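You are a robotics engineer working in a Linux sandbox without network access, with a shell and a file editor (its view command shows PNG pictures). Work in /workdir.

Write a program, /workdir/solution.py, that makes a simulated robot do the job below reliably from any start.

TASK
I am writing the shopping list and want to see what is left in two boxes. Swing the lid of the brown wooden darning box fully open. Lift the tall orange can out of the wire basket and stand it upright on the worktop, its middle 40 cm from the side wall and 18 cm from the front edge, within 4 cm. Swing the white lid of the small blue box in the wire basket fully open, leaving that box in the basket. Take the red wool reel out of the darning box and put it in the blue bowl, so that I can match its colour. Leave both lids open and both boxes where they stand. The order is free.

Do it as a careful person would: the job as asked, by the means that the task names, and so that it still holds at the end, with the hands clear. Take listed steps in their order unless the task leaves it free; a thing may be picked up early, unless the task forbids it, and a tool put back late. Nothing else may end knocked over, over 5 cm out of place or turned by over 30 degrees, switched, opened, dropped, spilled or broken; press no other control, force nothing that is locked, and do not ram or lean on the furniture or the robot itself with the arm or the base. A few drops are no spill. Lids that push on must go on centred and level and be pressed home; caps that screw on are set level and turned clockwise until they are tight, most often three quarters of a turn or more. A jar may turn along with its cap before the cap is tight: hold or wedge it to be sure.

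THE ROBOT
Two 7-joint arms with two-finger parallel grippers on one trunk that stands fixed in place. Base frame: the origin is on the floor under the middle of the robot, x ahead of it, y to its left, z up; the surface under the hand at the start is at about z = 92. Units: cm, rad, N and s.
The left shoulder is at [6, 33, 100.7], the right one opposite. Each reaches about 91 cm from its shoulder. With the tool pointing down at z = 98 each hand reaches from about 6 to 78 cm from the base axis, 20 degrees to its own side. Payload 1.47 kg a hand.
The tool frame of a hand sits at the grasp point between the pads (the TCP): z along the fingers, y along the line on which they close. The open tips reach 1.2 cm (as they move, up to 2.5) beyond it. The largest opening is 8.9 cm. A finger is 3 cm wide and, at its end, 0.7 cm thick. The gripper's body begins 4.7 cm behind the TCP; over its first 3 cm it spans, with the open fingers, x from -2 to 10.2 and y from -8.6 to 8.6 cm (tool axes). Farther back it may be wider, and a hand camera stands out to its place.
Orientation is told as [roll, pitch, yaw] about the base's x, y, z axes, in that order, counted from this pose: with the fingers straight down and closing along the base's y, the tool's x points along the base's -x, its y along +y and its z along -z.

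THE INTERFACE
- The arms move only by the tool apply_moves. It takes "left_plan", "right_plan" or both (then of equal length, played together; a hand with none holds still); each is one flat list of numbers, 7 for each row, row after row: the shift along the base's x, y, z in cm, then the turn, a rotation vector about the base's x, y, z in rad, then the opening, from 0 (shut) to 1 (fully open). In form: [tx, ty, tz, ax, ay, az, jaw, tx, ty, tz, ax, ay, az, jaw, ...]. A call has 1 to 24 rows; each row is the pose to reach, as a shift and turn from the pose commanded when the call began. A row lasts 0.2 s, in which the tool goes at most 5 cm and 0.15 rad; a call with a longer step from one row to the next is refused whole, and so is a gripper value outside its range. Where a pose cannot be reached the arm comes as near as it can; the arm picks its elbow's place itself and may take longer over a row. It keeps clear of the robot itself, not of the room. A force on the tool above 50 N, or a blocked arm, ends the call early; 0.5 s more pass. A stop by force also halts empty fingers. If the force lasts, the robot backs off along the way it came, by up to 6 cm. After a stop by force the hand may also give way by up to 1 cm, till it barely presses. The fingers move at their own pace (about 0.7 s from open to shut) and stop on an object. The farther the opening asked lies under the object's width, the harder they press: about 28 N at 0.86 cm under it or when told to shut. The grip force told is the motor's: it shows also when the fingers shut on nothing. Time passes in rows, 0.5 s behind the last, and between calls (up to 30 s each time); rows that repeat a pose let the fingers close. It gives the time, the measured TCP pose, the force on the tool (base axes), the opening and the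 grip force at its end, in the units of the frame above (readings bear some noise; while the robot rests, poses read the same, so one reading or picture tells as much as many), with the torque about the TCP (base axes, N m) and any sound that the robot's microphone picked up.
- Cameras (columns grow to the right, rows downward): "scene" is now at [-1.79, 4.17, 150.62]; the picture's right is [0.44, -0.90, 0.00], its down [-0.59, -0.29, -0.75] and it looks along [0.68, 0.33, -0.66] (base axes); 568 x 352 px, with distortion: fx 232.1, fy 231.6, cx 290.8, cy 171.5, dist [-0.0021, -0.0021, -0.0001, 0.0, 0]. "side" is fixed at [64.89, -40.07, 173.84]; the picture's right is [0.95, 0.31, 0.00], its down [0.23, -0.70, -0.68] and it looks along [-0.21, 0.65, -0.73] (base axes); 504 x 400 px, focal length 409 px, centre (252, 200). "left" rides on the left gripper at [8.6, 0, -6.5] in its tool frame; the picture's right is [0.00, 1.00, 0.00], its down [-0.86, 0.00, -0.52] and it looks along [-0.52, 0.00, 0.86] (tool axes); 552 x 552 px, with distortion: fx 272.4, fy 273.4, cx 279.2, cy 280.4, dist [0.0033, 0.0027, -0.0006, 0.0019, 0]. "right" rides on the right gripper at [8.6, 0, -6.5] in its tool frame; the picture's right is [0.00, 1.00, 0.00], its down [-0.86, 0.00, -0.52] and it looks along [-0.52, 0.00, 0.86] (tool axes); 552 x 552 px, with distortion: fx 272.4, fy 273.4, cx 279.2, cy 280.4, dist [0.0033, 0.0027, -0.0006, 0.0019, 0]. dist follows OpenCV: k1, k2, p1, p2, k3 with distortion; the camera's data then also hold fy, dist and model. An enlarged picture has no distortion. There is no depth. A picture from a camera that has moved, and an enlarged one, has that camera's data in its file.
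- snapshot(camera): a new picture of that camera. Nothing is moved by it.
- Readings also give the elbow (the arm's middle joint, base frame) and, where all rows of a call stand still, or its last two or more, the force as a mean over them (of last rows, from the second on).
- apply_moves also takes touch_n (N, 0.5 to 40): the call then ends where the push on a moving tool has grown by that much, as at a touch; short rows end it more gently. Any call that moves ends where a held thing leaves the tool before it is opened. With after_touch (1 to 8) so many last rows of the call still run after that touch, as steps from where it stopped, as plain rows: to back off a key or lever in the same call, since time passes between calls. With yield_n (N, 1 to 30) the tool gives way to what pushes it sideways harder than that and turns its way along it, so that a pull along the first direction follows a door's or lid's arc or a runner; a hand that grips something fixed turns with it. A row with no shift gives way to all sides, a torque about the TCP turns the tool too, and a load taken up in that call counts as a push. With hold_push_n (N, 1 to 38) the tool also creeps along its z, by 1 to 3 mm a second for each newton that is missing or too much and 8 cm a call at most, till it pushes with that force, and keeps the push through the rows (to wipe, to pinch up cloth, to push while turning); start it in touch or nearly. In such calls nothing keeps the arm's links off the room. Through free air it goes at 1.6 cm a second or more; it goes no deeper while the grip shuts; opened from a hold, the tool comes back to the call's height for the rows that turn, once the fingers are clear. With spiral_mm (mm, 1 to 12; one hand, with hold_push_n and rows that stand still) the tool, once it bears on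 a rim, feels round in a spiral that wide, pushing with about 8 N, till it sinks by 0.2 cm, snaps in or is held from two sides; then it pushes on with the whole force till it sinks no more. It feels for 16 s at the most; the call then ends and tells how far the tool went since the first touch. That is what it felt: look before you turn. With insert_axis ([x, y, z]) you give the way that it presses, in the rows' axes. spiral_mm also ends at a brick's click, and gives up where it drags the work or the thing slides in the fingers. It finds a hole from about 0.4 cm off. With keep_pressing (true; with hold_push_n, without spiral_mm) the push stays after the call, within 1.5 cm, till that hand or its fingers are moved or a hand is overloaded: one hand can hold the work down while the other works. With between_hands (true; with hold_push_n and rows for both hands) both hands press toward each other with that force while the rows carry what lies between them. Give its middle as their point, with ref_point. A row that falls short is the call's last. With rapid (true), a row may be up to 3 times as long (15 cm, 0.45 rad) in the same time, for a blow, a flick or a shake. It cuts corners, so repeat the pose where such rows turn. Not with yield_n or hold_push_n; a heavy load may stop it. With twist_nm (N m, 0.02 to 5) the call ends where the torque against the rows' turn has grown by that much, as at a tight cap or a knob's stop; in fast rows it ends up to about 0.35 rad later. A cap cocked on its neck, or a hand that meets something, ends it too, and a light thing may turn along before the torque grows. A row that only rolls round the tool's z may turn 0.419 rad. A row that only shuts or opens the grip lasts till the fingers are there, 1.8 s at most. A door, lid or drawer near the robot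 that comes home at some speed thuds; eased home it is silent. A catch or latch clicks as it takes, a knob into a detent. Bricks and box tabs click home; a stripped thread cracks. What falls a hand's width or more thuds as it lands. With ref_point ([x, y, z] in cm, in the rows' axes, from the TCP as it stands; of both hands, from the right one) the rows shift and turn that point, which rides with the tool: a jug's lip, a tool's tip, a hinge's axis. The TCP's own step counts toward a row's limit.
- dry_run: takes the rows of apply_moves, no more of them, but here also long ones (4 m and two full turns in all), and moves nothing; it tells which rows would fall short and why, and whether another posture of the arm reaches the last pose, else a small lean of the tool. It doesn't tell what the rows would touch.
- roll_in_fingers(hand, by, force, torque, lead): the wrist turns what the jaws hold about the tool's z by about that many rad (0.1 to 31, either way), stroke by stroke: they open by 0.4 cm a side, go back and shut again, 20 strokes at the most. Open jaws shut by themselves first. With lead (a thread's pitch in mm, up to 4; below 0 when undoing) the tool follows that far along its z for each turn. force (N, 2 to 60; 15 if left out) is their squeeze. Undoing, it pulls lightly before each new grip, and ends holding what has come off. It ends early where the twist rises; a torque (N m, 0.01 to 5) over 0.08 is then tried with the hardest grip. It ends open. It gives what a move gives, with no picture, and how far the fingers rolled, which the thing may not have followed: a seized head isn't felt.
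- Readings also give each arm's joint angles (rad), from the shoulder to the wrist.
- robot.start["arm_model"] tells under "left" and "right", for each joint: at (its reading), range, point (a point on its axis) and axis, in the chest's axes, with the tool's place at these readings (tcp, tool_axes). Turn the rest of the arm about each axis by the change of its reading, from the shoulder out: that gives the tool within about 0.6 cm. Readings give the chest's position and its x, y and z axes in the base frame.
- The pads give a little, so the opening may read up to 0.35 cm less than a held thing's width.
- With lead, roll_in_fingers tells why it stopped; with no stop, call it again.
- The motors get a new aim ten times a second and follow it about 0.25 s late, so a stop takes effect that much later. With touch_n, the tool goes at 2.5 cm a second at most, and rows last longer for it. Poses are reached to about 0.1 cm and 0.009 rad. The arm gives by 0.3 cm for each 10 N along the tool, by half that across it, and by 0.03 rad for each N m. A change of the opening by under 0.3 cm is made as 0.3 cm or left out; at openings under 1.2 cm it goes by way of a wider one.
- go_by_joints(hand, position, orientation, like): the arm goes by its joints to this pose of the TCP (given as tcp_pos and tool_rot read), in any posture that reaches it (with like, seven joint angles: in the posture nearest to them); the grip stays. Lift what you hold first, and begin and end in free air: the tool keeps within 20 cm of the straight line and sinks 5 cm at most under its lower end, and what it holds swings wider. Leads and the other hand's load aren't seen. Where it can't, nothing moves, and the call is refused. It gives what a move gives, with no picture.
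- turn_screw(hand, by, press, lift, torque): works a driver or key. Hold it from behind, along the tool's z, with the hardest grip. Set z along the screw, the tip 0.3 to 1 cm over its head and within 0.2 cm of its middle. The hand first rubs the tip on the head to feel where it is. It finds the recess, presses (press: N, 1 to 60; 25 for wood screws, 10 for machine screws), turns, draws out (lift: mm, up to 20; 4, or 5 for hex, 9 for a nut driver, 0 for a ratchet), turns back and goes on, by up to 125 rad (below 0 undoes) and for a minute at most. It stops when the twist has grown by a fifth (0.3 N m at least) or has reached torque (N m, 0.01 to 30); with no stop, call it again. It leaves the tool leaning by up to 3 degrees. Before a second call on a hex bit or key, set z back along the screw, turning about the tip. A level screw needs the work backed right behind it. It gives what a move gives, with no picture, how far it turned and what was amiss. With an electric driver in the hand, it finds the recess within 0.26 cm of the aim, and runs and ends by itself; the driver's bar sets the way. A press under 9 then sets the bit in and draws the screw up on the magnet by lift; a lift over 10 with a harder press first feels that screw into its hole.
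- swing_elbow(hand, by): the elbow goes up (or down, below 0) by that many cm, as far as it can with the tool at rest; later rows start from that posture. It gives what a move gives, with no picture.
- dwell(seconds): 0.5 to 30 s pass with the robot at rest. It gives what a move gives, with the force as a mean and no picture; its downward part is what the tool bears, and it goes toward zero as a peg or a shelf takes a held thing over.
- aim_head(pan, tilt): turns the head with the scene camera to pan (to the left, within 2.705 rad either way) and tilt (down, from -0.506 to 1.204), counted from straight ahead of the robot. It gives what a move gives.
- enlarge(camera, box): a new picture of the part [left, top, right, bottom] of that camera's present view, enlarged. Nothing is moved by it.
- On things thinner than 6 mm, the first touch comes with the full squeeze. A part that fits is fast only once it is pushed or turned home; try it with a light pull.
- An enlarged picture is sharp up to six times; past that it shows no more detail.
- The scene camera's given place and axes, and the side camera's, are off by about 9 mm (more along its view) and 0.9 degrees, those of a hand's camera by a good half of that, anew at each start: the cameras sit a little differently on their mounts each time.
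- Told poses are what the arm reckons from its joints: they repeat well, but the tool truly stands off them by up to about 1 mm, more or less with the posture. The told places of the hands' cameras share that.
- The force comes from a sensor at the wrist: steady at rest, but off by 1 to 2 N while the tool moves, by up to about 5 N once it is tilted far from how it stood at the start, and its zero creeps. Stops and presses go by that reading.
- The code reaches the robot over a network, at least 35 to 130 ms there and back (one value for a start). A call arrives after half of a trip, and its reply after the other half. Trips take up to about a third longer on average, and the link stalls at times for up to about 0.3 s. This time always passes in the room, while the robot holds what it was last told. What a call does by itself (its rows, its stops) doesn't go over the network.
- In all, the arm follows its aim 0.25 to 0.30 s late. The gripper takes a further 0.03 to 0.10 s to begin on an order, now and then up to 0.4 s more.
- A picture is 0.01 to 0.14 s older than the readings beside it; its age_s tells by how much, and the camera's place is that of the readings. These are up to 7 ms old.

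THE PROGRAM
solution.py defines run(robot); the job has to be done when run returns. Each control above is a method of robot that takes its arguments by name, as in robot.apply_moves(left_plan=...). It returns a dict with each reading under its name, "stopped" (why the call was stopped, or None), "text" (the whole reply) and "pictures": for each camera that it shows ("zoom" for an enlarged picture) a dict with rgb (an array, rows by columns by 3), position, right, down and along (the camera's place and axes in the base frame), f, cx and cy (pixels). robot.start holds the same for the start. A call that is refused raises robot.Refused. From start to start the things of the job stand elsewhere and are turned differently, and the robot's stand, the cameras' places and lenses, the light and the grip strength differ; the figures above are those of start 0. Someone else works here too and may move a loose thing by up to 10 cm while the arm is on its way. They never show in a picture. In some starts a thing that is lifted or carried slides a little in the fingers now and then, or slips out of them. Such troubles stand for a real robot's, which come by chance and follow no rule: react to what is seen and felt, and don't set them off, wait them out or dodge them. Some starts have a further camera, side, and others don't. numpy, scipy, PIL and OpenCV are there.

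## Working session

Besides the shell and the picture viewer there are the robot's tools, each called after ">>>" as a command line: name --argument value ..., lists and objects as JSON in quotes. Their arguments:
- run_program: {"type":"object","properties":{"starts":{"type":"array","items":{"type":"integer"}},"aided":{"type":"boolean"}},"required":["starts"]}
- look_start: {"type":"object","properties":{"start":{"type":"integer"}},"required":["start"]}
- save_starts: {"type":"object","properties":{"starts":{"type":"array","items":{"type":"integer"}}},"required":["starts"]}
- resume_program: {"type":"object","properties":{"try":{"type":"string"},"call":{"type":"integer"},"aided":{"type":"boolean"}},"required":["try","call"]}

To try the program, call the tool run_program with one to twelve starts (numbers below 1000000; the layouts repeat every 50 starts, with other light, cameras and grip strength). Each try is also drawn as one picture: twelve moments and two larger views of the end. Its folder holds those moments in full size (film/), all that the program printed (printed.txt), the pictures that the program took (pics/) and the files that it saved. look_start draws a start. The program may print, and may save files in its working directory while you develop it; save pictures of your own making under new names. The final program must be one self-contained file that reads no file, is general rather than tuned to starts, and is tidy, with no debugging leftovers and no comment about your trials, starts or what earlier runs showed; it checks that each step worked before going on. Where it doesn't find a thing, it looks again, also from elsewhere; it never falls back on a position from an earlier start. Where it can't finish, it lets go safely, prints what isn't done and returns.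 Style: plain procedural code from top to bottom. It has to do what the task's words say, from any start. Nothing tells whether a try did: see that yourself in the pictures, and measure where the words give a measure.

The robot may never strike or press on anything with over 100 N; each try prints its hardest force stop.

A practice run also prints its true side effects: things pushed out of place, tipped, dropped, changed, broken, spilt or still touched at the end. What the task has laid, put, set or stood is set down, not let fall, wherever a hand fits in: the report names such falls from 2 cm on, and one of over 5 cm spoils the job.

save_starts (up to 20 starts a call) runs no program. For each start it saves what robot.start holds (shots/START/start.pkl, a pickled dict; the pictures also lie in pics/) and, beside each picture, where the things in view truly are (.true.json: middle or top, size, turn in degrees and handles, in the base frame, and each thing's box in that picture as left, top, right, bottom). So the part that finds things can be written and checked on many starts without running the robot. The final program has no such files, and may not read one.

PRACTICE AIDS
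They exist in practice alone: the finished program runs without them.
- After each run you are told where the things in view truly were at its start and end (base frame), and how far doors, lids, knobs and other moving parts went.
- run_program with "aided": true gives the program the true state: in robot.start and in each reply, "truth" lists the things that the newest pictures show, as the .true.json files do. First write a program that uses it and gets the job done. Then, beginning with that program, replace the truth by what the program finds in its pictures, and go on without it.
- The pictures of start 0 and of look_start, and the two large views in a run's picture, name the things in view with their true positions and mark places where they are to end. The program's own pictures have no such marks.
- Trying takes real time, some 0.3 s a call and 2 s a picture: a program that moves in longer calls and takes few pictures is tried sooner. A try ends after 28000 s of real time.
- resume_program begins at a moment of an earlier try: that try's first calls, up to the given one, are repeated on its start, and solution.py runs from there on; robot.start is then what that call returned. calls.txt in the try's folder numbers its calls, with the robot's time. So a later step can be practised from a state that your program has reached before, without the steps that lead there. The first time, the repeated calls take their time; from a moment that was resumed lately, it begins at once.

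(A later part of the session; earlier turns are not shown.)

```bash
cd /workdir; cat > dev/summ.py <<'E'
import json,glob,pickle,sys,numpy as np
for s in range(50):
    d=pickle.load(open(f'shots/{s}/start.pkl','rb'))
    T={}
    for f in glob.glob(f'shots/{s}/pics/*.true.json'):
        for t in json.load(open(f))['things']: T[t['name']]=t
    b=np.array(T['darning box']['centre'])
    r=lambda p:np.round(np.array(p)-b,1)[:2].tolist()
    bw=T['wool bowl']
    print(s, 'side' if 'side' in d['pictures'] else '    ', b[:2],T['darning box']['yaw'],'can',r(T['deodorant can']['centre']) if 'deodorant can' in T else None,'cb',r(T['cotton bud box lid']['pivot']) if 'cotton bud box lid' in T else None,T.get('cotton bud box lid',{}).get('now'),'bowl',r(bw.get('top') or bw.get('centre')), d['left_tool_rot'],d['right_tool_rot'],d['pictures']['left']['f'],d['pictures']['scene']['f'])
    if s in (1,2): print(bw, T.get('deodorant can button'))
E
python3 dev/summ.py
python3 - <<'E'
import pickle,numpy as np,cv2
ims=[]
for s in range(12):
    d=pickle.load(open(f'/workdir/shots/{s}/start.pkl','rb'))
    ims.append(cv2.resize(d['pictures']['side']['rgb'],(504,400)))
im=np.vstack([np.hstack(ims[i*4:i*4+4]) for i in range(3)])
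cv2.imwrite('/workdir/dev/m.png',im[...,::-1])
E
```

```text
0 side [52.  4.] -90.0 can [27.6, 44.1] cb [24.1, 51.0] 24.3 bowl [14.0, 20.0] [0.0, 0.0, 0.0] [0.0, 0.0, 0.0] 272.4 232.1
1 side [48.9 13. ] -90.0 can [27.6, 44.1] cb [24.1, 51.0] 24.3 bowl [14.0, 20.0] [-0.002, 0.0, 0.002] [0.0, 0.0, 0.0] 272.4 262.2
{'name': 'wool bowl', 'centre': [62.9, 33.0, 94.0], 'size': [11.0, 11.0, 4.0], 'yaw': -90.0, 'tilt': 0, 'foot_top_z': [92.0, 96.0], 'box': [229, 315, 288, 369]} None
2 side [36.5  3. ] -90.0 can [27.6, 44.1] cb [24.1, 51.0] 24.3 bowl [14.0, 20.0] [0.0, 0.0, 0.003] [0.0, 0.0, 0.0] 272.4 304.1
{'name': 'wool bowl', 'centre': [50.5, 23.0, 94.0], 'size': [11.0, 11.0, 4.0], 'yaw': -90.0, 'tilt': 0, 'foot_top_z': [92.0, 96.0], 'box': [149, 258, 218, 319]} {'name': 'deodorant can button', 'centre': [64.1, 47.1, 113.4], 'handles': [[64.1, 47.1, 113.9]], 'moves': 'slides', 'axis': [0.0, 0.0, -1.0], 'now': -0.0, 'shut_open': [0.0, 0.3], 'box': [314, 430, 336, 448]}
3 side [52.   0.5] -90.0 can [27.6, 44.1] cb [24.1, 51.0] 24.3 bowl [14.0, 20.0] [0.0, 0.0, 0.0] [0.0, 0.0, 0.0] 272.4 265.4
4 side [52.   0.1] -90.0 can [27.6, 44.1] cb [24.1, 51.0] 24.3 bowl [14.0, 20.0] [0.0, -0.002, 0.0] [0.0, 0.0, -0.002] 272.4 230.5
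5 side [52.   8.6] -90.0 can [27.6, 44.1] cb [24.1, 51.0] 24.3 bowl [14.0, 20.0] [0.0, -0.002, -0.004] [0.0, 0.0, -0.002] 272.4 251.9
6 side [52. -2.] -90.0 can [27.6, 44.1] cb [24.1, 51.0] 24.3 bowl [14.0, 20.0] [0.0, 0.0, 0.0] [0.0, 0.0, 0.0] 272.4 280.0
7 side [51.9 13. ] -90.0 can [27.6, 44.1] cb [24.1, 51.0] 24.3 bowl [14.0, 20.0] [0.0, 0.002, 0.0] [0.0, 0.0, -0.002] 272.4 260.5
8 side [37.4  3. ] -90.0 can [27.6, 44.1] cb [24.1, 51.0] 24.3 bowl [14.0, 20.0] [0.0, 0.0, -0.005] [0.002, 0.0, -0.002] 272.4 242.2
9 side [57.   0.8] -90.0 can [27.6, 44.1] cb [24.1, 51.0] 24.3 bowl [14.0, 20.0] [0.0, 0.0, 0.0] [0.0, 0.0, 0.0] 272.4 286.9
10 side [57.  7.] -90.0 can [27.6, 44.1] cb [24.1, 51.0] 24.3 bowl [14.0, 20.0] [0.0, 0.002, -0.004] [0.0, -0.002, 0.0] 272.4 275.7
11 side [52.  10.3] -90.0 can [27.6, 44.1] cb [24.1, 51.0] 24.3 bowl [14.0, 20.0] [0.0, 0.0, 0.0] [0.002, 0.0, -0.004] 272.4 279.6
12 side [52.   3.2] -90.0 can [27.6, 44.1] cb [24.1, 51.0] 24.3 bowl [14.0, 20.0] [0.0, -0.002, 0.0] [-0.002, -0.002, 0.002] 272.4 261.6
13 side [47.   9.4] -90.0 can [27.6, 44.1] cb [24.1, 51.0] 24.3 bowl [14.0, 20.0] [0.005, -0.001, 0.0] [0.002, -0.002, -0.002] 272.4 223.0
14 side [57.   6.2] -90.0 can [27.6, 44.1] cb [24.1, 51.0] 24.3 bowl [14.0, 20.0] [0.0, -0.002, 0.002] [0.0, 0.0, 0.0] 272.4 272.3
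15 side [41.1  3. ] -90.0 can [27.6, 44.1] cb [24.1, 51.0] 24.3 bowl [14.0, 20.0] [0.0, 0.002, -0.002] [0.0, 0.0, -0.002] 272.4 254.9
16 side [50.4  8. ] -90.0 can [27.6, 44.1] cb [24.1, 51.0] 24.3 bowl [14.0, 20.0] [0.001, 0.002, -0.002] [0.0, 0.0, -0.002] 272.4 262.8
17 side [47.  -0.5] -90.0 can [27.6, 44.1] cb [24.1, 51.0] 24.3 bowl [14.0, 20.0] [0.0, 0.0, 0.0] [-0.002, 0.0, -0.004] 272.4 236.3
18 side [57.   3.8] -90.0 can [27.6, 44.1] cb [24.1, 51.0] 24.3 bowl [14.0, 20.0] [0.002, 0.0, 0.002] [0.0, 0.0, -0.002] 272.4 225.3
19 side [43. 13.] -90.0 can [27.6, 44.1] cb [24.1, 51.0] 24.3 bowl [14.0, 20.0] [0.0, 0.0, 0.0] [0.002, 0.0, 0.002] 272.4 245.5
20 side [36.3  3. ] -90.0 can [27.6, 44.1] cb [24.1, 51.0] 24.3 bowl [14.0, 20.0] [0.0, 0.0, -0.002] [0.002, 0.0, 0.0] 272.4 257.7
21 side [46.6  8. ] -90.0 can [27.6, 44.1] cb [24.1, 51.0] 24.3 bowl [14.0, 20.0] [0.0, 0.0, 0.0] [0.0, 0.0, 0.0] 272.4 257.3
22 side [45.9  8. ] -90.0 can [27.6, 44.1] cb [24.1, 51.0] 24.3 bowl [14.0, 20.0] [0.001, -0.002, -0.002] [0.0, 0.0, 0.0] 272.4 261.0
23 side [46.4  8. ] -90.0 can [27.6, 44.1] cb [24.1, 51.0] 24.3 bowl [14.0, 20.0] [0.0, 0.0, 0.0] [0.0, 0.0, -0.002] 272.4 265.1
24 side [57.   1.1] -90.0 can [27.6, 44.1] cb [24.1, 51.0] 24.3 bowl [14.0, 20.0] [-0.003, 0.002, 0.002] [0.0, 0.0, 0.0] 272.4 298.8
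25 side [43.1  3. ] -90.0 can [27.6, 44.1] cb [24.1, 51.0] 24.3 bowl [14.0, 20.0] [0.0, 0.002, -0.002] [0.0, 0.0, 0.0] 272.4 225.0
26 side [38.1  8. ] -90.0 can [27.6, 44.1] cb [24.1, 51.0] 24.3 bowl [14.0, 20.0] [0.0, 0.0, 0.0] [0.0, 0.0, 0.0] 272.4 227.3
27 side [52.   6.7] -90.0 can [27.6, 44.1] cb [24.1, 51.0] 24.3 bowl [14.0, 20.0] [0.002, 0.0, 0.0] [0.002, -0.002, 0.0] 272.4 264.5
28 side [57.   3.3] -90.0 can [27.6, 44.1] cb [24.1, 51.0] 24.3 bowl [14.0, 20.0] [0.0, 0.0, -0.002] [0.004, -0.004, -0.002] 272.4 230.4
29 side [47.9 13. ] -90.0 can [27.6, 44.1] cb [24.1, 51.0] 24.3 bowl [14.0, 20.0] [0.0, 0.002, 0.0] [0.0, 0.0, -0.002] 272.4 230.2
30 side [57.  -1.7] -90.0 can [27.6, 44.1] cb [24.1, 51.0] 24.3 bowl [14.0, 20.0] [0.0, 0.001, 0.0] [0.0, 0.0, -0.002] 272.4 255.9
31 side [44.  8.] -90.0 can [27.6, 44.1] cb [24.1, 51.0] 24.3 bowl [14.0, 20.0] [0.0, 0.0, 0.0] [0.002, 0.0, -0.002] 272.4 269.3
32 side [52.  3.] -90.0 can [27.6, 44.1] cb [24.1, 51.0] 24.3 bowl [14.0, 20.0] [0.0, 0.0, 0.0] [0.0, 0.0, 0.002] 272.4 223.3
33 side [47.   0.2] -90.0 can [27.6, 44.1] cb [24.1, 51.0] 24.3 bowl [14.0, 20.0] [-0.002, -0.002, 0.0] [0.0, 0.0, -0.001] 272.4 290.7
34 side [57.   5.1] -90.0 can [27.6, 44.1] cb [24.1, 51.0] 24.3 bowl [14.0, 20.0] [-0.002, -0.002, -0.004] [0.0, 0.0, 0.0] 272.4 251.4
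35 side [45.8  8. ] -90.0 can [27.6, 44.1] cb [24.1, 51.0] 24.3 bowl [14.0, 20.0] [0.0, 0.0, 0.0] [0.0, 0.0, -0.002] 272.4 228.7
36 side [43. 13.] -90.0 can [27.6, 44.1] cb [24.1, 51.0] 24.3 bowl [14.0, 20.0] [0.0, 0.0, 0.002] [0.0, 0.0, 0.0] 272.4 252.4
37 side [52.   4.5] -90.0 can [27.6, 44.1] cb [24.1, 51.0] 24.3 bowl [14.0, 20.0] [0.0, -0.002, 0.004] [0.0, 0.0, 0.0] 272.4 278.9
38 side [52.  -1.5] -90.0 can [27.6, 44.1] cb [24.1, 51.0] 24.3 bowl [14.0, 20.0] [0.003, 0.0, 0.0] [0.0, 0.0, 0.0] 272.4 270.5
39 side [47.   3.5] -90.0 can [27.6, 44.1] cb [24.1, 51.0] 24.3 bowl [14.0, 20.0] [0.0, -0.003, 0.0] [-0.002, 0.003, -0.002] 272.4 296.6
40 side [52.   4.4] -90.0 can [27.6, 44.1] cb [24.1, 51.0] 24.3 bowl [14.0, 20.0] [0.0, 0.0, 0.0] [0.0, -0.002, -0.002] 272.4 275.0
41 side [43.4  8. ] -90.0 can [27.6, 44.1] cb [24.1, 51.0] 24.3 bowl [14.0, 20.0] [0.0, -0.001, 0.0] [0.0, 0.0, 0.0] 272.4 266.1
42 side [49.6  8. ] -90.0 can [27.6, 44.1] cb [24.1, 51.0] 24.3 bowl [14.0, 20.0] [0.0, 0.002, 0.002] [0.0, 0.0, 0.0] 272.4 298.1
43 side [52.3 13. ] -90.0 can [27.6, 44.1] cb [24.1, 51.0] 24.3 bowl [14.0, 20.0] [0.004, -0.002, -0.002] [0.0, 0.0, 0.0] 272.4 285.1
44 side [45.2  8. ] -90.0 can [27.6, 44.1] cb [24.1, 51.0] 24.3 bowl [14.0, 20.0] [-0.004, -0.002, -0.002] [0.002, -0.002, 0.0] 272.4 281.6
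45 side [39.6  8. ] -90.0 can [27.6, 44.1] cb [24.1, 51.0] 24.3 bowl [14.0, 20.0] [0.0, 0.002, 0.0] [0.0, 0.0, 0.0] 272.4 287.9
46 side [57.   7.8] -90.0 can [27.6, 44.1] cb [24.1, 51.0] 24.3 bowl [14.0, 20.0] [0.0, 0.0, 0.0] [0.0, -0.002, 0.0] 272.4 284.2
47 side [47.4 13. ] -90.0 can [27.6, 44.1] cb [24.1, 51.0] 24.3 bowl [14.0, 20.0] [0.0, 0.0, -0.001] [0.002, 0.0, 0.002] 272.4 254.6
48 side [52.   0.3] -90.0 can [27.6, 44.1] cb [24.1, 51.0] 24.3 bowl [14.0, 20.0] [0.0, 0.0, 0.0] [0.0, 0.0, -0.002] 272.4 301.1
49 side [52.   0.3] -90.0 can [27.6, 44.1] cb [24.1, 51.0] 24.3 bowl [14.0, 20.0] [0.0, -0.002, -0.002] [0.0, 0.0, 0.0] 272.4 260.6
```

View /workdir/dev/m.png

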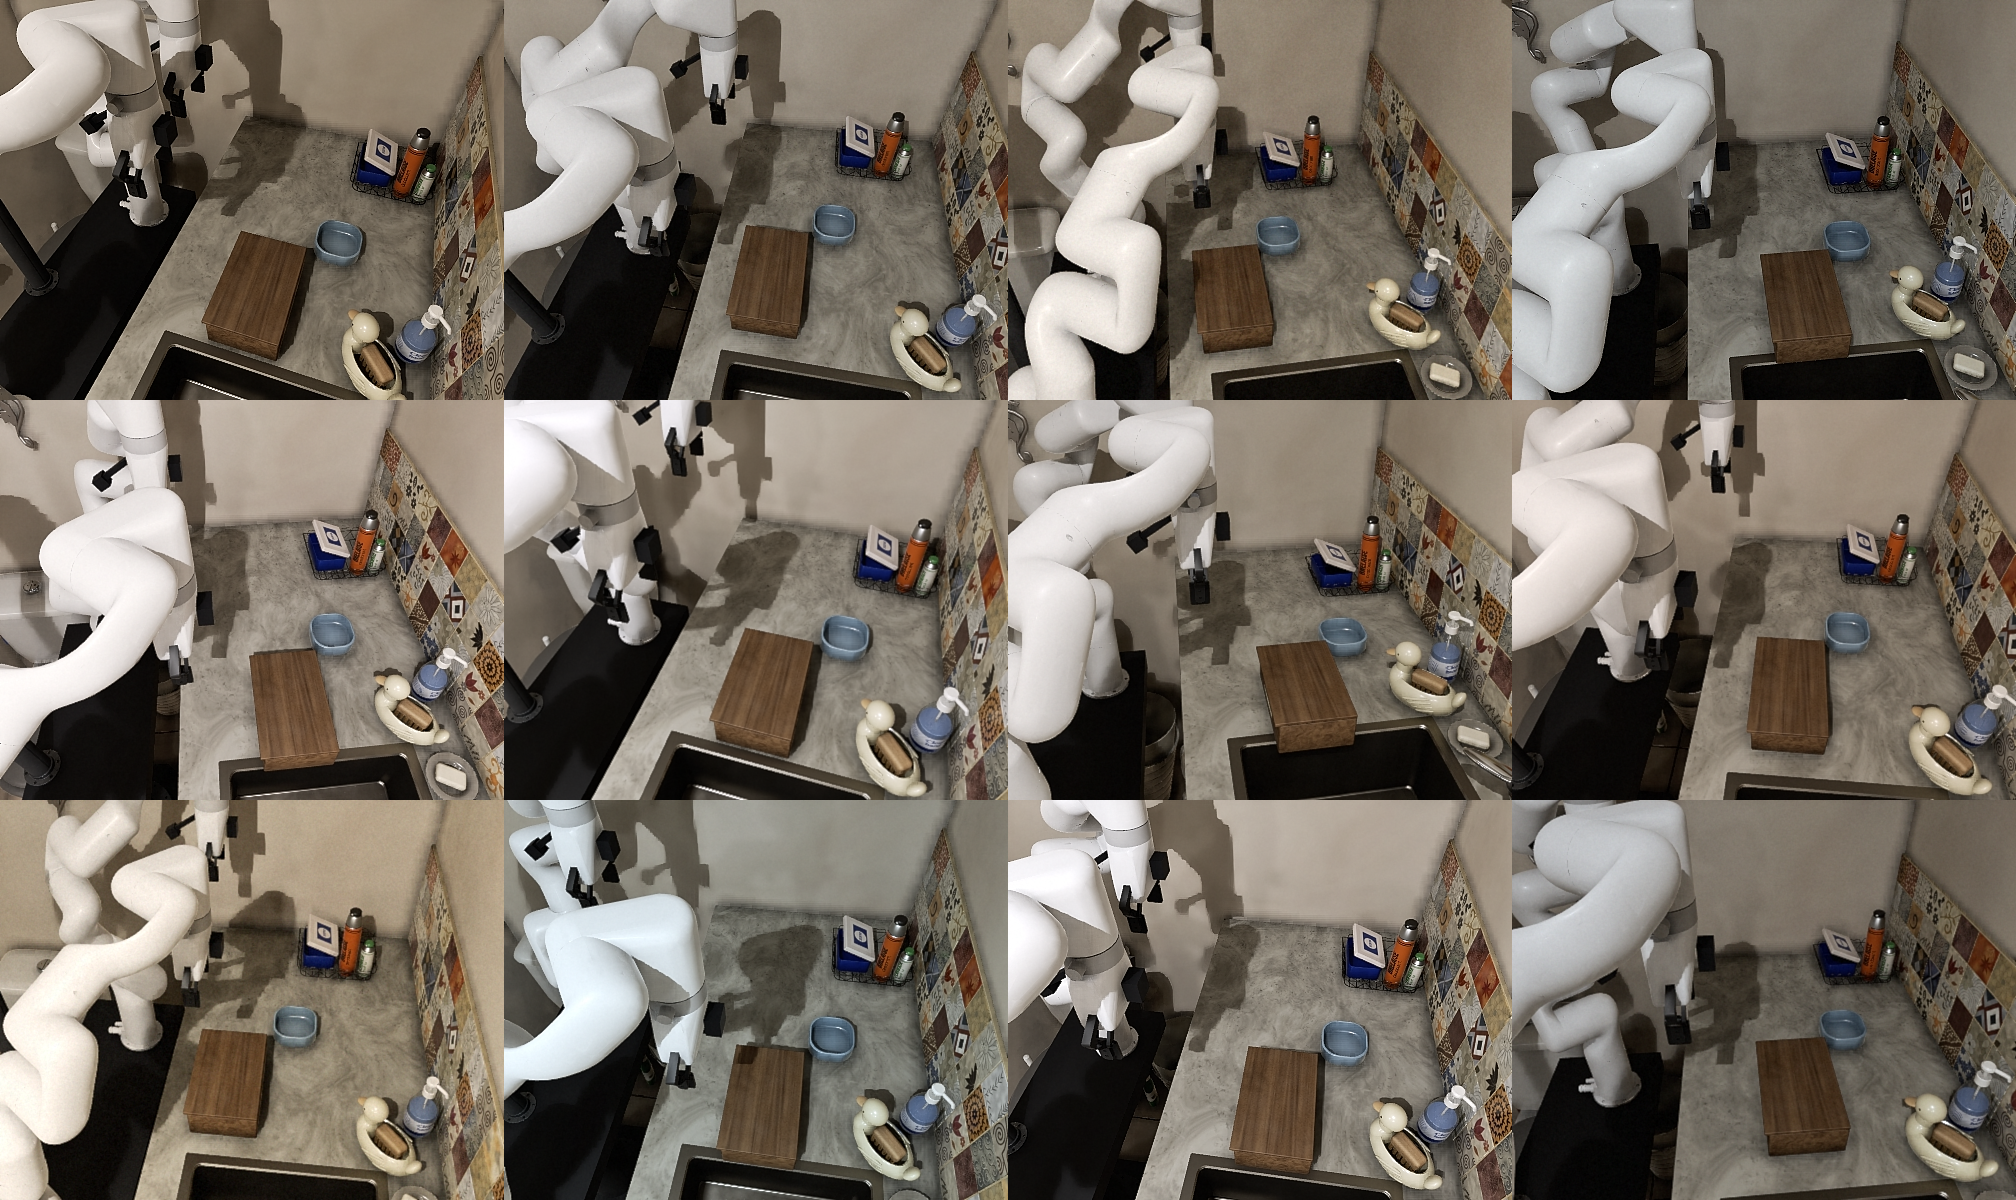

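>>> look_start --start 2

```text
time_s: 0.0
left_tcp_pos: [31.52, 40.69, 129.86]
left_tool_rot: [0.0, 0.0, 0.003]
left_ft_force: [0.0, 0.0, 0.0]
left_ft_torque: [0.0, 0.0, 0.0]
left_opening: 8.88
left_grasp_force: 0.2
left_joint angles: [-1.011, -0.435, 0.387, 1.384, 0.19, 2.155, 2.595]
left_elbow: [3.5, 25.2, 129.3]
right_tcp_pos: [31.47, 5.83, 125.81]
right_tool_rot: [0.0, 0.0, 0.0]
right_ft_force: [0.0, 0.0, 0.0]
right_ft_torque: [0.0, 0.0, 0.0]
right_opening: 8.88
right_grasp_force: 0.1
right_joint angles: [0.946, 0.234, 0.063, 0.864, -0.016, 2.046, -2.142]
right_elbow: [12.72, -23.1, 127.98]
chest position: [-0.0, -0.0, 100.69]
chest axes: [[1.0, 0.0, 0.0], [0.0, 1.0, 0.0], [0.0, 0.0, 1.0]]
head pan, tilt: [0.267, 0.89]
pictures: runs/004_start2/pics/000_scene.png, runs/004_start2/pics/000_right.png, runs/004_start2/pics/000_left.png, runs/004_start2/pics/000_side.png
```

```bash
cd /workdir; cat > dev/base.py <<'E'
import numpy as np, cv2, pickle, json
from scipy.spatial.transform import Rotation as Rot
np.set_printoptions(precision=2, suppress=True, linewidth=150)
R0 = np.diag([-1.0, 1.0, -1.0])
S = {}
def rot_of(rpy): return Rot.from_euler('xyz', rpy).as_matrix() @ R0
def rpy_of(R): return Rot.from_matrix(R @ R0).as_euler('xyz')
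def note(r):
    S.update({k: v for k, v in r.items() if k not in ('pictures',)})
    return r
def pose(h): return np.array(S[h + '_tcp_pos'], float), rot_of(S[h + '_tool_rot'])
def aim(z, x):
    z = np.array(z, float); z /= np.linalg.norm(z)
    x = np.array(x, float); x = x - z * (x @ z); x /= np.linalg.norm(x)
    return np.column_stack([x, np.cross(z, x), z])
def rows_to(h, pts, jaw, step=4.0, turn=0.13):
    p0, Ra = pose(h); rows = []; p, R = p0, Ra
    for q, Q in pts:
        q = np.array(q, float)
        rv = Rot.from_matrix(Q @ R.T).as_rotvec()
        n = max(1, int(np.ceil(max(np.linalg.norm(q - p) / step, np.linalg.norm(rv) / turn))))
        for i in range(1, n + 1):
            rows.append((p + (q - p) * i / n, Rot.from_rotvec(rv * i / n).as_matrix() @ R))
        p, R = q, Q
    return rows
def move(robot, h, pts, jaw, step=4.0, turn=0.13, **kw):
    rows = rows_to(h, pts, jaw, step, turn)
    for i in range(0, len(rows), 24):
        p0, Ra = pose(h)
        plan = []
        for p, R in rows[i:i + 24]:
            plan += list(p - p0) + list(Rot.from_matrix(R @ Ra.T).as_rotvec()) + [jaw]
        r = note(getattr(robot, 'apply_moves')(**{h + '_plan': [float(v) for v in plan]}, **kw))
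        if r['stopped']: print('STOP', r['stopped']); break
    return r
def truth(r): return {t['name']: t for t in r['truth']} if isinstance(r['truth'], list) else {t['name']: t for t in r['truth']['things']}
E
cat dev/base.py > solution.py; cat >> solution.py <<'E'
def run(robot):
    note(robot.start)
    print(robot.start['truth'])
    print([a for a in dir(robot) if not a.startswith('_')])
    r = move(robot, 'left', [((52, 42, 122), R0)], 1.0)
    print(r['text']); print(r.keys(), r['pictures'].keys())
    r = robot.snapshot(camera='left'); print(r['text']); print(r.keys())
    robot.enlarge(camera='left', box=[250, 220, 470, 440])
    Rf = aim((0.7, 0, -0.7), (0.7, 0, 0.7))
    print(rpy_of(Rf))
    r = note(robot.go_by_joints(hand='left', position=[55, 48, 118], orientation=list(rpy_of(Rf))))
    print(r['text'])
    r = robot.snapshot(camera='left')
    r = move(robot, 'left', [((62, 50, 110), Rf)], 0.0)
    print(r['text'])
    r = robot.snapshot(camera='left')
    robot.snapshot(camera='side')
    robot.snapshot(camera='scene')
    r = robot.dry_run(left_plan=[30,0,0,0,0,0,1, 40,0,0,0,0,0,1]); print(r)
    r = move(robot, 'right', [((36, 4, 106), R0)], 1.0)
    robot.snapshot(camera='right')
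    robot.snapshot(camera='side')
E
```

```text
(no output)
```

>>> run_program --starts '[0]' --aided true

```text
start 0: the program ran to its end; ended at 9 s after 13 calls; force stops 0; side effects: none; picture: runs/005_start0/film.png
truly, at the start (base frame, cm): darning box lid middle [51.6, 4.0, 99.4], turned to -0.0 degrees (shut 0.0, open 105.0); deodorant can middle [79.6, 48.1, 102.5], turned -40.0 degrees; corner worktop top [50.0, 20.0, 92.0], turned -90.0 degrees; cotton bud box lid middle [72.1, 54.9, 99.9], turned to 24.3 degrees (shut 0.0, open 110.0); wool bowl top [66.0, 24.0, 92.5], turned -90.0 degrees; darning box middle [52.0, 4.0, 95.5], turned -90.0 degrees
truly, at the end (base frame, cm): darning box lid middle [51.6, 4.0, 99.4], turned to -0.0 degrees (shut 0.0, open 105.0); deodorant can middle [79.6, 48.1, 102.5], turned -40.0 degrees; corner worktop top [50.0, 20.0, 92.0], turned -90.0 degrees; cotton bud box lid middle [72.1, 54.9, 99.9], turned to 24.3 degrees (shut 0.0, open 110.0); wool bowl top [66.0, 24.0, 92.5], turned -90.0 degrees; deodorant can button middle [79.6, 48.1, 113.4], slid to -0.0 (shut 0.0, open 0.3); cotton bud box middle [71.4, 54.9, 94.8], turned -89.0 degrees; darning box middle [52.0, 4.0, 95.5], turned -90.0 degrees; wire basket middle [76.5, 53.8, 94.3], turned -90.0 degrees; air freshener can button middle [84.5, 47.9, 103.4], slid to -0.0 (shut 0.0, open 0.3); air freshener can middle [84.5, 47.9, 97.5], turned -40.0 degrees; wool bowl middle [66.0, 24.0, 94.0], turned -90.0 degrees; china duck middle [77.0, -3.9, 98.5], turned -50.0 degrees; nail brush middle [77.7, -4.8, 96.6], turned -50.0 degrees
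truly, parts that move: darning box lid turns from 0 (shut) to 105 (open) degrees: -0 at the start, -0 to -0 on the way, -0 at the end; cotton bud box lid turns from 0 (shut) to 110 (open) degrees: 24.3 at the start, 24.3 to 24.3 on the way, 24.3 at the end; deodorant can button slides from 0 (shut) to 3 (open) mm: -0 at the start, -0 to -0 on the way, -0 at the end; air freshener can button slides from 0 (shut) to 3 (open) mm: -0 at the start, -0 to -0 on the way, -0 at the end
orque: [0.03, -0.02, 0.01]
right_opening: 8.88
right_grasp_force: 0.1
right_joint angles: [0.956, 0.152, 0.0, 0.979, 0.0, 2.011, -2.183]
right_elbow: [11.48, -25.11, 128.9]
left joints allow a turn about the tool's z of: [2.269, -3.84]
chest position: [-0.01, -0.0, 100.7]
chest axes: [[1.0, 0.0, 0.0001], [0.0, 1.0, 0.0], [-0.0001, 0.0, 1.0]]
head pan, tilt: [0.459, 0.717]
{'stopped': None, 'text': 'left hand would fall short: row 1, 2 (row 1: the arm is stretched; short by 4.0 cm and 0.0 rad; no clear posture reaches the last pose from here)', 'left hand would fall short': 'row 1, 2 (row 1: the arm is stretched; short by 4.0 cm and 0.0 rad; no clear posture reaches the last pose from here)', 'truth': [{'name': 'darning box lid', 'centre': [51.6, 4.0, 99.4], 'handles': [[43.9, 4.0, 99.4]], 'moves': 'turns', 'axis': [0.0, 1.0, 0.0], 'pivot': [59.5, 4.0, 99.2], 'now': -0.0, 'shut_open': [0.0, 105.0]}, {'name': 'deodorant can', 'centre': [79.6, 48.1, 102.5], 'size': [4.5, 4.5, 20.3], 'yaw': -40.0, 'tilt': 0, 'foot_top_z': [92.4, 112.7]}, {'name': 'corner worktop', 'top': [50.0, 20.0, 92.0], 'size': [50.0, 40.0], 'yaw': -90.0}, {'name': 'cotton bud box lid', 'centre': [72.1, 54.9, 99.9], 'handles': [[67.7, 54.8, 101.8]], 'moves': 'turns', 'axis': [-0.02, 1.0, 0.0], 'pivot': [76.1, 55.0, 97.4], 'now':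 24.3, 'shut_open': [0.0, 110.0]}, {'name': 'wool bowl', 'top': [66.0, 24.0, 92.5], 'size': [9.6, 9.6], 'yaw': -90.0}, {'name': 'deodorant can button', 'centre': [79.6, 48.1, 113.4], 'handles': [[79.6, 48.1, 113.9]], 'moves': 'slides', 'axis': [0.0, 0.0, -1.0], 'now': -0.0, 'shut_open': [0.0, 0.3]}, {'name': 'cotton bud box', 'centre': [71.4, 54.9, 94.8], 'size': [13.0, 9.2, 4.8], 'yaw': -89.0, 'tilt': 0, 'foot_top_z': [92.4, 97.2]}, {'name': 'wire basket', 'centre': [76.5, 53.8, 94.3], 'size': [19.0, 22.2, 4.6], 'yaw': -90.0, 'tilt': 0, 'foot_top_z': [92.0, 96.6]}, {'name': 'air freshener can button', 'centre': [84.5, 47.9, 103.4], 'handles': [[84.5, 47.9, 103.9]], 'moves': 'slides', 'axis': [0.0, 0.0, -1.0], 'now': -0.0, 'shut_open': [0.0, 0.3]}, {'name': 'air freshener can', 'centre': [84.5, 47.9, 97.5], 'size': [3.5, 3.5, 10.3], 'yaw': -40.0, 'tilt': 0, 'foot_top_z': [92.4, 102.7]}, {'name': 'wool bowl', 'centre': [66.0, 24.0, 94.0], 'size': [11.0, 11.0, 4.0], 'yaw': -90.0, 'tilt': 0, 'foot_top_z': [92.0, 96.0]}, {'name': 'darning box', 'centre': [52.0, 4.0, 95.5], 'size': [24.0, 15.0, 7.0], 'yaw': -90.0, 'tilt': 0, 'foot_top_z': [92.0, 99.0]}], 'pictures': {}}
```

```bash
cd /workdir; ls -R runs/005_start0; cat runs/005_start0/calls.txt; cut -c1-600 runs/005_start0/printed.txt | head -90
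```

```text
runs/005_start0:
calls.txt
film
film.png
pics
printed.txt
solution.py

runs/005_start0/film:
00_0s.png
01_0s.png
02_6s.png
03_6s.png
04_6s.png
05_6s.png
06_7s.png
07_7s.png
08_7s.png
09_7s.png
10_9s.png
11_9s.png

runs/005_start0/pics:
000_left.json
000_left.png
000_right.json
000_right.png
000_scene.json
000_scene.png
000_side.json
000_side.png
002_left.json
002_left.png
003_zoom.json
003_zoom.png
006_left.json
006_left.png
008_left.json
008_left.png
009_side.json
009_side.png
010_scene.json
010_scene.png
013_right.json
013_right.png
014_side.json
014_side.png
1 2.2 s apply_moves
2 2.2 s snapshot
3 2.3 s enlarge
4 5.7 s go_by_joints
5 5.7 s snapshot
6 6.9 s apply_moves
7 7.0 s snapshot
8 7.0 s snapshot
9 7.1 s snapshot
10 7.1 s dry_run
11 9.1 s apply_moves
12 9.1 s snapshot
13 9.2 s snapshot
[{'name': 'darning box lid', 'centre': [51.6, 4.0, 99.4], 'handles': [[43.9, 4.0, 99.4]], 'moves': 'turns', 'axis': [0.0, 1.0, 0.0], 'pivot': [59.5, 4.0, 99.2], 'now': -0.0, 'shut_open': [0.0, 105.0]}, {'name': 'deodorant can', 'centre': [79.6, 48.1, 102.5], 'size': [4.5, 4.5, 20.3], 'yaw': -40.0, 'tilt': 0, 'foot_top_z': [92.4, 112.7]}, {'name': 'corner worktop', 'top': [50.0, 20.0, 92.0], 'size': [50.0, 40.0], 'yaw': -90.0}, {'name': 'cotton bud box lid', 'centre': [72.1, 54.9, 99.9], 'handles': [[67.7, 54.8, 101.8]], 'moves': 'turns', 'axis': [-0.02, 1.0, 0.0], 'pivot': [76.1, 55.0, 97.4], 
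['Refused', 'start']
time_s: 2.2
left_tcp_pos: [51.97, 41.98, 122.03]
left_tool_rot: [0.0, 0.002, 0.0]
left_ft_force: [0.4, 0.0, 0.3]
left_ft_torque: [-0.01, 0.05, -0.01]
left_opening: 8.88
left_grasp_force: 0.2
left_joint angles: [1.946, -0.559, -1.445, 1.1, -0.627, 2.032, -2.929]
left_elbow: [16.39, 45.0, 125.89]
right_tcp_pos: [31.82, 3.7, 125.83]
right_tool_rot: [0.0, 0.0, 0.0]
right_ft_force: [0.2, -0.3, 0.3]
right_ft_torque: [0.05, 0.02, 0.01]
right_opening: 8.88
right_grasp_force: 0.1
right_joint angles: [0.958, 0.152, 0.0, 0.979, 0.0, 2.011, -2.183]
right_elbow: [11.48, -25.11, 128.9]
left joints allow a turn about the tool's z of: [0.175, -6.283]
chest position: [0.0, -0.01, 100.7]
chest axes: [[1.0, -0.0001, 0.0], [0.0001, 1.0, 0.0001], [0.0, -0.0001, 1.0]]
head pan, tilt: [0.459, 0.717]
dict_keys(['stopped', 'text', 'time_s', 'left_tcp_pos', 'left_tool_rot', 'left_ft_force', 'left_ft_torque', 'left_opening', 'left_grasp_force', 'left_joint angles', 'left_elbow', 'right_tcp_pos', 'right_tool_rot', 'right_ft_force', 'right_ft_torque', 'right_opening', 'right_grasp_force', 'right_joint angles', 'right_elbow', "left joints allow a turn about the tool's z of", 'chest position', 'chest axes', 'head pan, tilt', 'truth', 'pictures']) dict_keys([])
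taken
dict_keys(['stopped', 'text', 'taken', 'truth', 'pictures'])
[0.   0.79 3.14]
time_s: 5.7
left_tcp_pos: [55.06, 47.98, 117.94]
left_tool_rot: [-0.002, 0.786, 3.14]
left_ft_force: [-0.1, -0.2, -0.5]
left_ft_torque: [0.01, -0.07, 0.02]
left_opening: 8.88
left_grasp_force: 0.0
left_joint angles: [-0.372, -0.377, 0.0, 2.138, 0.424, 0.675, -0.609]
left_elbow: [0.5, 30.91, 129.89]
right_tcp_pos: [31.82, 3.71, 125.82]
right_tool_rot: [0.0, 0.0, 0.0]
right_ft_force: [0.0, 0.0, 0.1]
right_ft_torque: [0.01, -0.01, 0.0]
right_opening: 8.88
right_grasp_force: 0.1
right_joint angles: [0.956, 0.152, 0.0, 0.979, 0.0, 2.011, -2.183]
right_elbow: [11.48, -25.11, 128.9]
chest position: [0.0, -0.0, 100.7]
chest axes: [[1.0, 0.0, 0.0], [0.0, 1.0, 0.0], [0.0, 0.0, 1.0]]
head pan, tilt: [0.459, 0.717]
time_s: 6.9
left_tcp_pos: [61.97, 50.02, 110.17]
left_tool_rot: [0.002, 0.787, -3.14]
left_ft_force: [-0.3, -0.3, 0.0]
left_ft_torque: [0.03, -0.06, 0.03]
left_opening: 0.0
left_grasp_force: 19.4
left_joint angles: [-0.307, -0.106, -0.023, 2.094, 0.548, 0.456, -0.74]
left_elbow: [8.02, 33.68, 130.4]
right_tcp_pos: [31.81, 3.7, 125.83]
right_tool_rot: [0.0, 0.0, 0.0]
right_ft_force: [-0.1, -0.3, 0.1]
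right_ft_torque: [0.03, -0.02, 0.01]
right_opening: 8.88
right_grasp_force: 0.1
right_joint angles: [0.956, 0.152, 0.0, 0.979, 0.0, 2.011, -2.183]
right_elbow: [11.48, -25.11, 128.9]
left joints allow a turn about the tool's z of: [2.269, -3.84]
chest position: [-0.01, -0.0, 100.7]
chest axes: [[1.0, 0.0, 0.0001], [0.0, 1.0, 0.0], [-0.0001, 0.0, 1.0]]
head pan, tilt: [0.459, 0.717]
{'stopped': None, 'text': 'left hand would fall short: row 1, 2 (row 1: the arm is stretched; short by 4.0 cm and 0.0 rad; no clear posture reaches the last pose from here)', 'left hand would fall short': 'row 1, 2 (row 1: the arm is stretched; short by 4.0 cm and 0.0 rad; no clear posture reaches the last pose from here)', 'truth': [{'name': 'darning box lid', 'centre': [51.6, 4.0, 99.4], 'handles': [[43.9, 4.0, 99.4]], 'moves': 'turns', 'axis': [0.0, 1.0, 0.0], 'pivot': [59.5, 4.0, 99.2], 'now': -0.0, 'shut_open': [0.0, 105.0]}, {'name': 'deodorant can', 'centre': [79.6, 48.1, 102.5], 'size'
```

View /workdir/runs/005_start0/film.png

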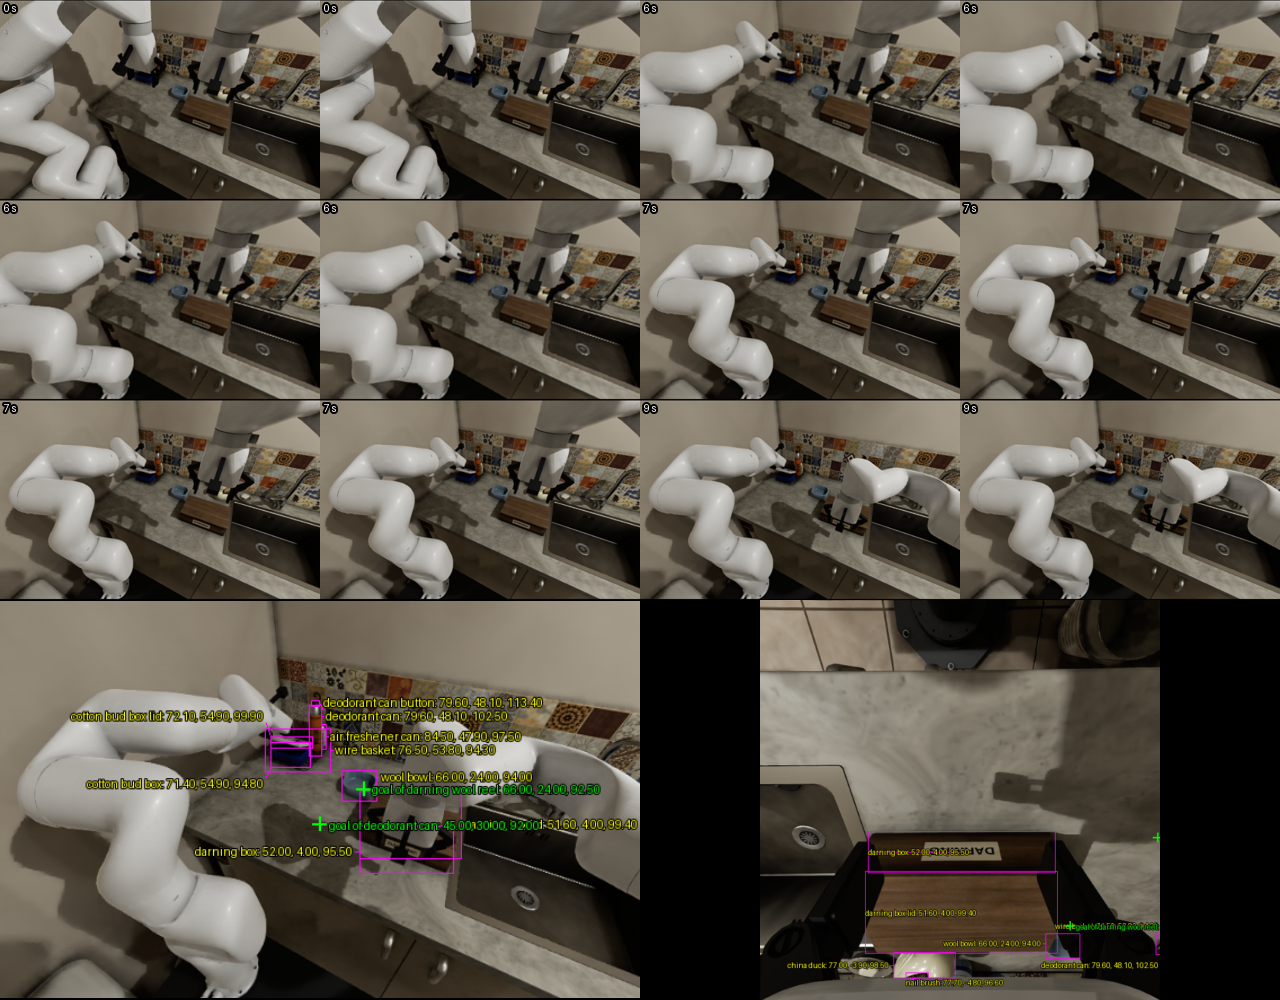

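View /workdir/runs/004_start2/pics/000_side.png

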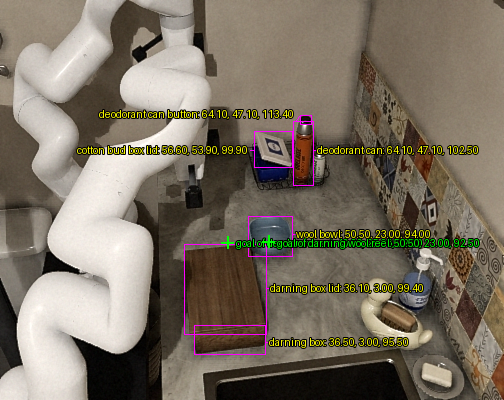

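View /workdir/runs/005_start0/pics/002_left.png

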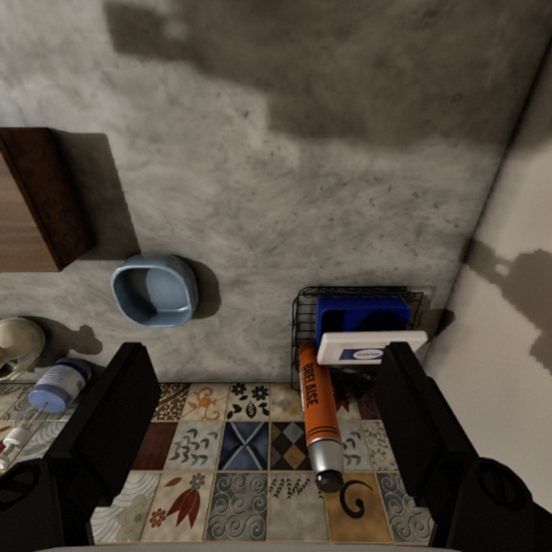

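View /workdir/runs/005_start0/pics/006_left.png

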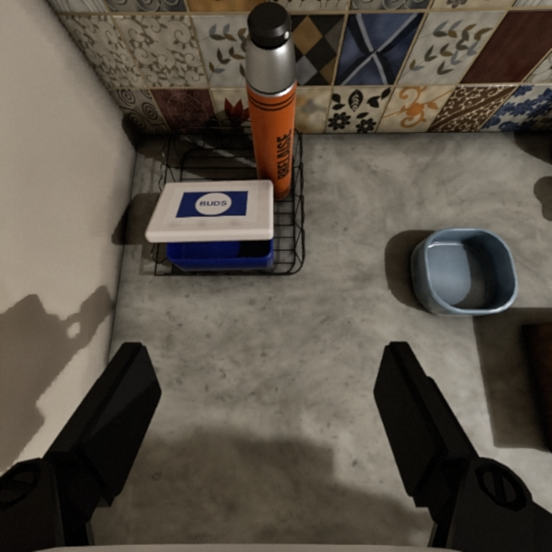

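View /workdir/runs/005_start0/pics/008_left.png

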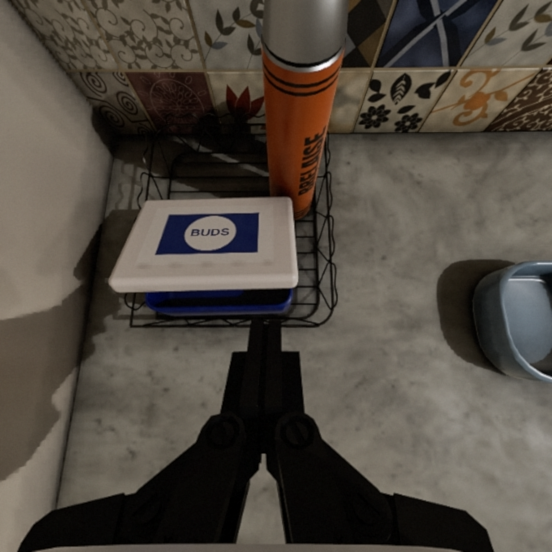

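View /workdir/runs/005_start0/pics/009_side.png

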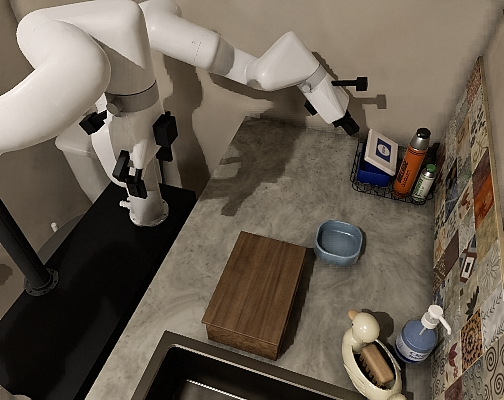

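View /workdir/runs/005_start0/pics/003_zoom.png

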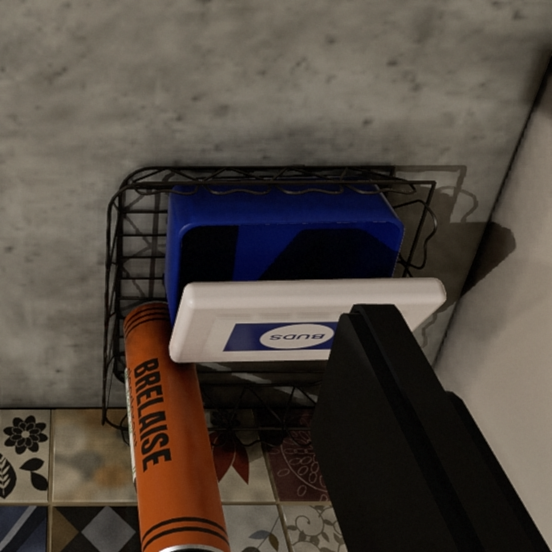

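```bash
cd /workdir; cat dev/base.py > solution.py; cat >> solution.py <<'E'
def run(robot):
    note(robot.start)
    move(robot, 'left', [((30, 42, 126), R0)], 1.0)
    note(robot.aim_head(pan=0.0, tilt=0.35))
    p = robot.snapshot(camera='scene')['pictures']['scene']
    c = p['position'] + 55 * p['along']
    print(c)
    def show(R, jaw, off):
        r = note(robot.go_by_joints(hand='right', position=list(c + off), orientation=list(rpy_of(R))))
        move(robot, 'right', [(c + off, R)] * 5, jaw)
        z = robot.enlarge(camera='scene', box=[p['cx'] - 85, p['cy'] - 85, p['cx'] + 85, p['cy'] + 85])['pictures']['zoom']
        tp, tR = pose('right')
        pickle.dump((z, tp, tR, S['right_opening']), open('g_%d.pkl' % show.n, 'wb')); show.n += 1
    show.n = 0
    show(aim(-p['right'], -p['down']), 1.0, -8 * p['right'])
    show(aim(-p['right'], -p['down']), 0.0, -8 * p['right'])
    show(aim(-p['right'], p['along']), 0.0, -8 * p['right'])
    show(aim(-p['right'], p['along']), 0.5, -8 * p['right'])
    show(aim(-p['right'], p['along']), 1.0, -8 * p['right'])
    Rs = aim((0, 1, 0.0), (0, 0, 1))
    r = note(robot.go_by_joints(hand='right', position=[42, -16, 112], orientation=list(rpy_of(Rs))))
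    move(robot, 'right', [((42, -16, 100), aim((0, 1, 0.0), (0, 0, 1)))], 1.0)
    robot.snapshot(camera='right')
    robot.enlarge(camera='right', box=[200, 200, 500, 500])
E
```

```text
(no output)
```

>>> run_program --starts '[0]' --aided true

```text
start 0: the program crashed; ended at 3 s after 4 calls; force stops 0; side effects: none; picture: runs/006_start0/film.png
truly, at the start (base frame, cm): darning box lid middle [51.6, 4.0, 99.4], turned to -0.0 degrees (shut 0.0, open 105.0); deodorant can middle [79.6, 48.1, 102.5], turned -40.0 degrees; corner worktop top [50.0, 20.0, 92.0], turned -90.0 degrees; cotton bud box lid middle [72.1, 54.9, 99.9], turned to 24.3 degrees (shut 0.0, open 110.0); wool bowl top [66.0, 24.0, 92.5], turned -90.0 degrees; darning box middle [52.0, 4.0, 95.5], turned -90.0 degrees
truly, at the end (base frame, cm): darning box lid middle [51.6, 4.0, 99.4], turned to -0.0 degrees (shut 0.0, open 105.0); deodorant can middle [79.6, 48.1, 102.5], turned -40.0 degrees; corner worktop top [50.0, 20.0, 92.0], turned -90.0 degrees; cotton bud box lid middle [72.1, 54.9, 99.9], turned to 24.3 degrees (shut 0.0, open 110.0); wool bowl top [66.0, 24.0, 92.5], turned -90.0 degrees; darning box middle [52.0, 4.0, 95.5], turned -90.0 degrees
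truly, parts that move: darning box lid turns from 0 (shut) to 105 (open) degrees: -0 at the start, -0 to -0 on the way, -0 at the end; cotton bud box lid turns from 0 (shut) to 110 (open) degrees: 24.3 at the start, 24.3 to 24.3 on the way, 24.3 at the end
[ 51.95   0.07 135.38]
Traceback (most recent call last):
  File "solution.py", line 51, in run
    show(aim(-p['right'], -p['down']), 1.0, -8 * p['right'])
    ~~~~^^^^^^^^^^^^^^^^^^^^^^^^^^^^^^^^^^^^^^^^^^^^^^^^^^^^
  File "solution.py", line 45, in show
    r = note(robot.go_by_joints(hand='right', position=list(c + off), orientation=list(rpy_of(R))))
             ~~~~~~~~~~~~~~~~~~^^^^^^^^^^^^^^^^^^^^^^^^^^^^^^^^^^^^^^^^^^^^^^^^^^^^^^^^^^^^^^^^^^^
Refused: it found no way there; nothing moved
```

```bash
cd /workdir; cat > dev/kin.py <<'E'
import numpy as np, pickle
from scipy.spatial.transform import Rotation as Rot
np.set_printoptions(precision=2, suppress=True, linewidth=150)
R0 = np.diag([-1.0, 1.0, -1.0])
AM = pickle.load(open('/workdir/shots/0/start.pkl','rb'))['arm_model']
CH = np.array([0,0,100.7])
def rodr(a,t):
    K=np.array([[0,-a[2],a[1]],[a[2],0,-a[0]],[-a[1],a[0],0]])
    return np.eye(3)+np.sin(t)*K+(1-np.cos(t))*K@K
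def fk(h,q):
    m=AM[h]; R=np.eye(3); t=CH.copy(); P=[];A=[]
    for p,a,q0,qi in zip(m['point'],m['axis'],m['at'],q):
        p=np.array(p);a=np.array(a)/np.linalg.norm(a)
        P.append(R@p+t);A.append(R@a)
        Q=rodr(a,qi-q0); t=t+R@(p-Q@p); R=R@Q
    return R@np.array(m['tcp'])+t, R@np.array(m['tool_axes']).T, np.array(P), np.array(A)
def ik(h,p,R,q,n=100):
    q=np.array(q,float); rg=np.array(AM[h]['range'])
    for i in range(n):
        t,Q,P,A=fk(h,q)
        e=np.r_[(p-t)/30,Rot.from_matrix(R@Q.T).as_rotvec()]
        if np.linalg.norm(e)<1e-3: return q
        J=np.vstack([np.cross(A,t-P).T/30,A.T])
        d=J.T@np.linalg.solve(J@J.T+1e-3*np.eye(6),e)
        q=np.clip(q+d*min(1,0.4/np.abs(d).max()),rg[:,0]+0.03,rg[:,1]-0.03)
    return None
def aim(z, x):
    z = np.array(z, float); z /= np.linalg.norm(z)
    x = np.array(x, float); x = x - z * (x @ z); x /= np.linalg.norm(x)
    return np.column_stack([x, np.cross(z, x), z])
if __name__=='__main__':
    for h in AM:
        t,R,P,A=fk(h,np.zeros(7)); print(h,t,R,P,A,sep='\n')
E
python3 dev/kin.py
```

```text
left
[ -4.12  33.   188.92]
[[-1.  0. -0.]
 [-0. -1.  0.]
 [-0.  0.  1.]]
[[  6.    33.   100.7 ]
 [  6.    33.   100.7 ]
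 [  6.    33.   130.  ]
 [ 11.25  33.   130.  ]
 [  3.5   33.   164.24]
 [  3.5   33.   164.24]
 [ -4.11  33.   173.94]]
[[ 0.  0. -1.]
 [ 0.  1.  0.]
 [-0.  0. -1.]
 [-0.  1.  0.]
 [ 0.  0. -1.]
 [ 0.  1. -0.]
 [ 0. -0. -1.]]
right
[ -4.12 -33.   188.92]
[[-1.  0. -0.]
 [-0. -1. -0.]
 [-0. -0.  1.]]
[[  6.   -33.   100.7 ]
 [  6.   -33.   100.7 ]
 [  6.   -33.   130.  ]
 [ 11.25 -33.   130.  ]
 [  3.5  -33.   164.24]
 [  3.5  -33.   164.24]
 [ -4.11 -33.   173.94]]
[[ 0.  0.  1.]
 [ 0.  1.  0.]
 [-0.  0.  1.]
 [-0.  1.  0.]
 [-0.  0.  1.]
 [-0.  1.  0.]
 [-0. -0.  1.]]
```

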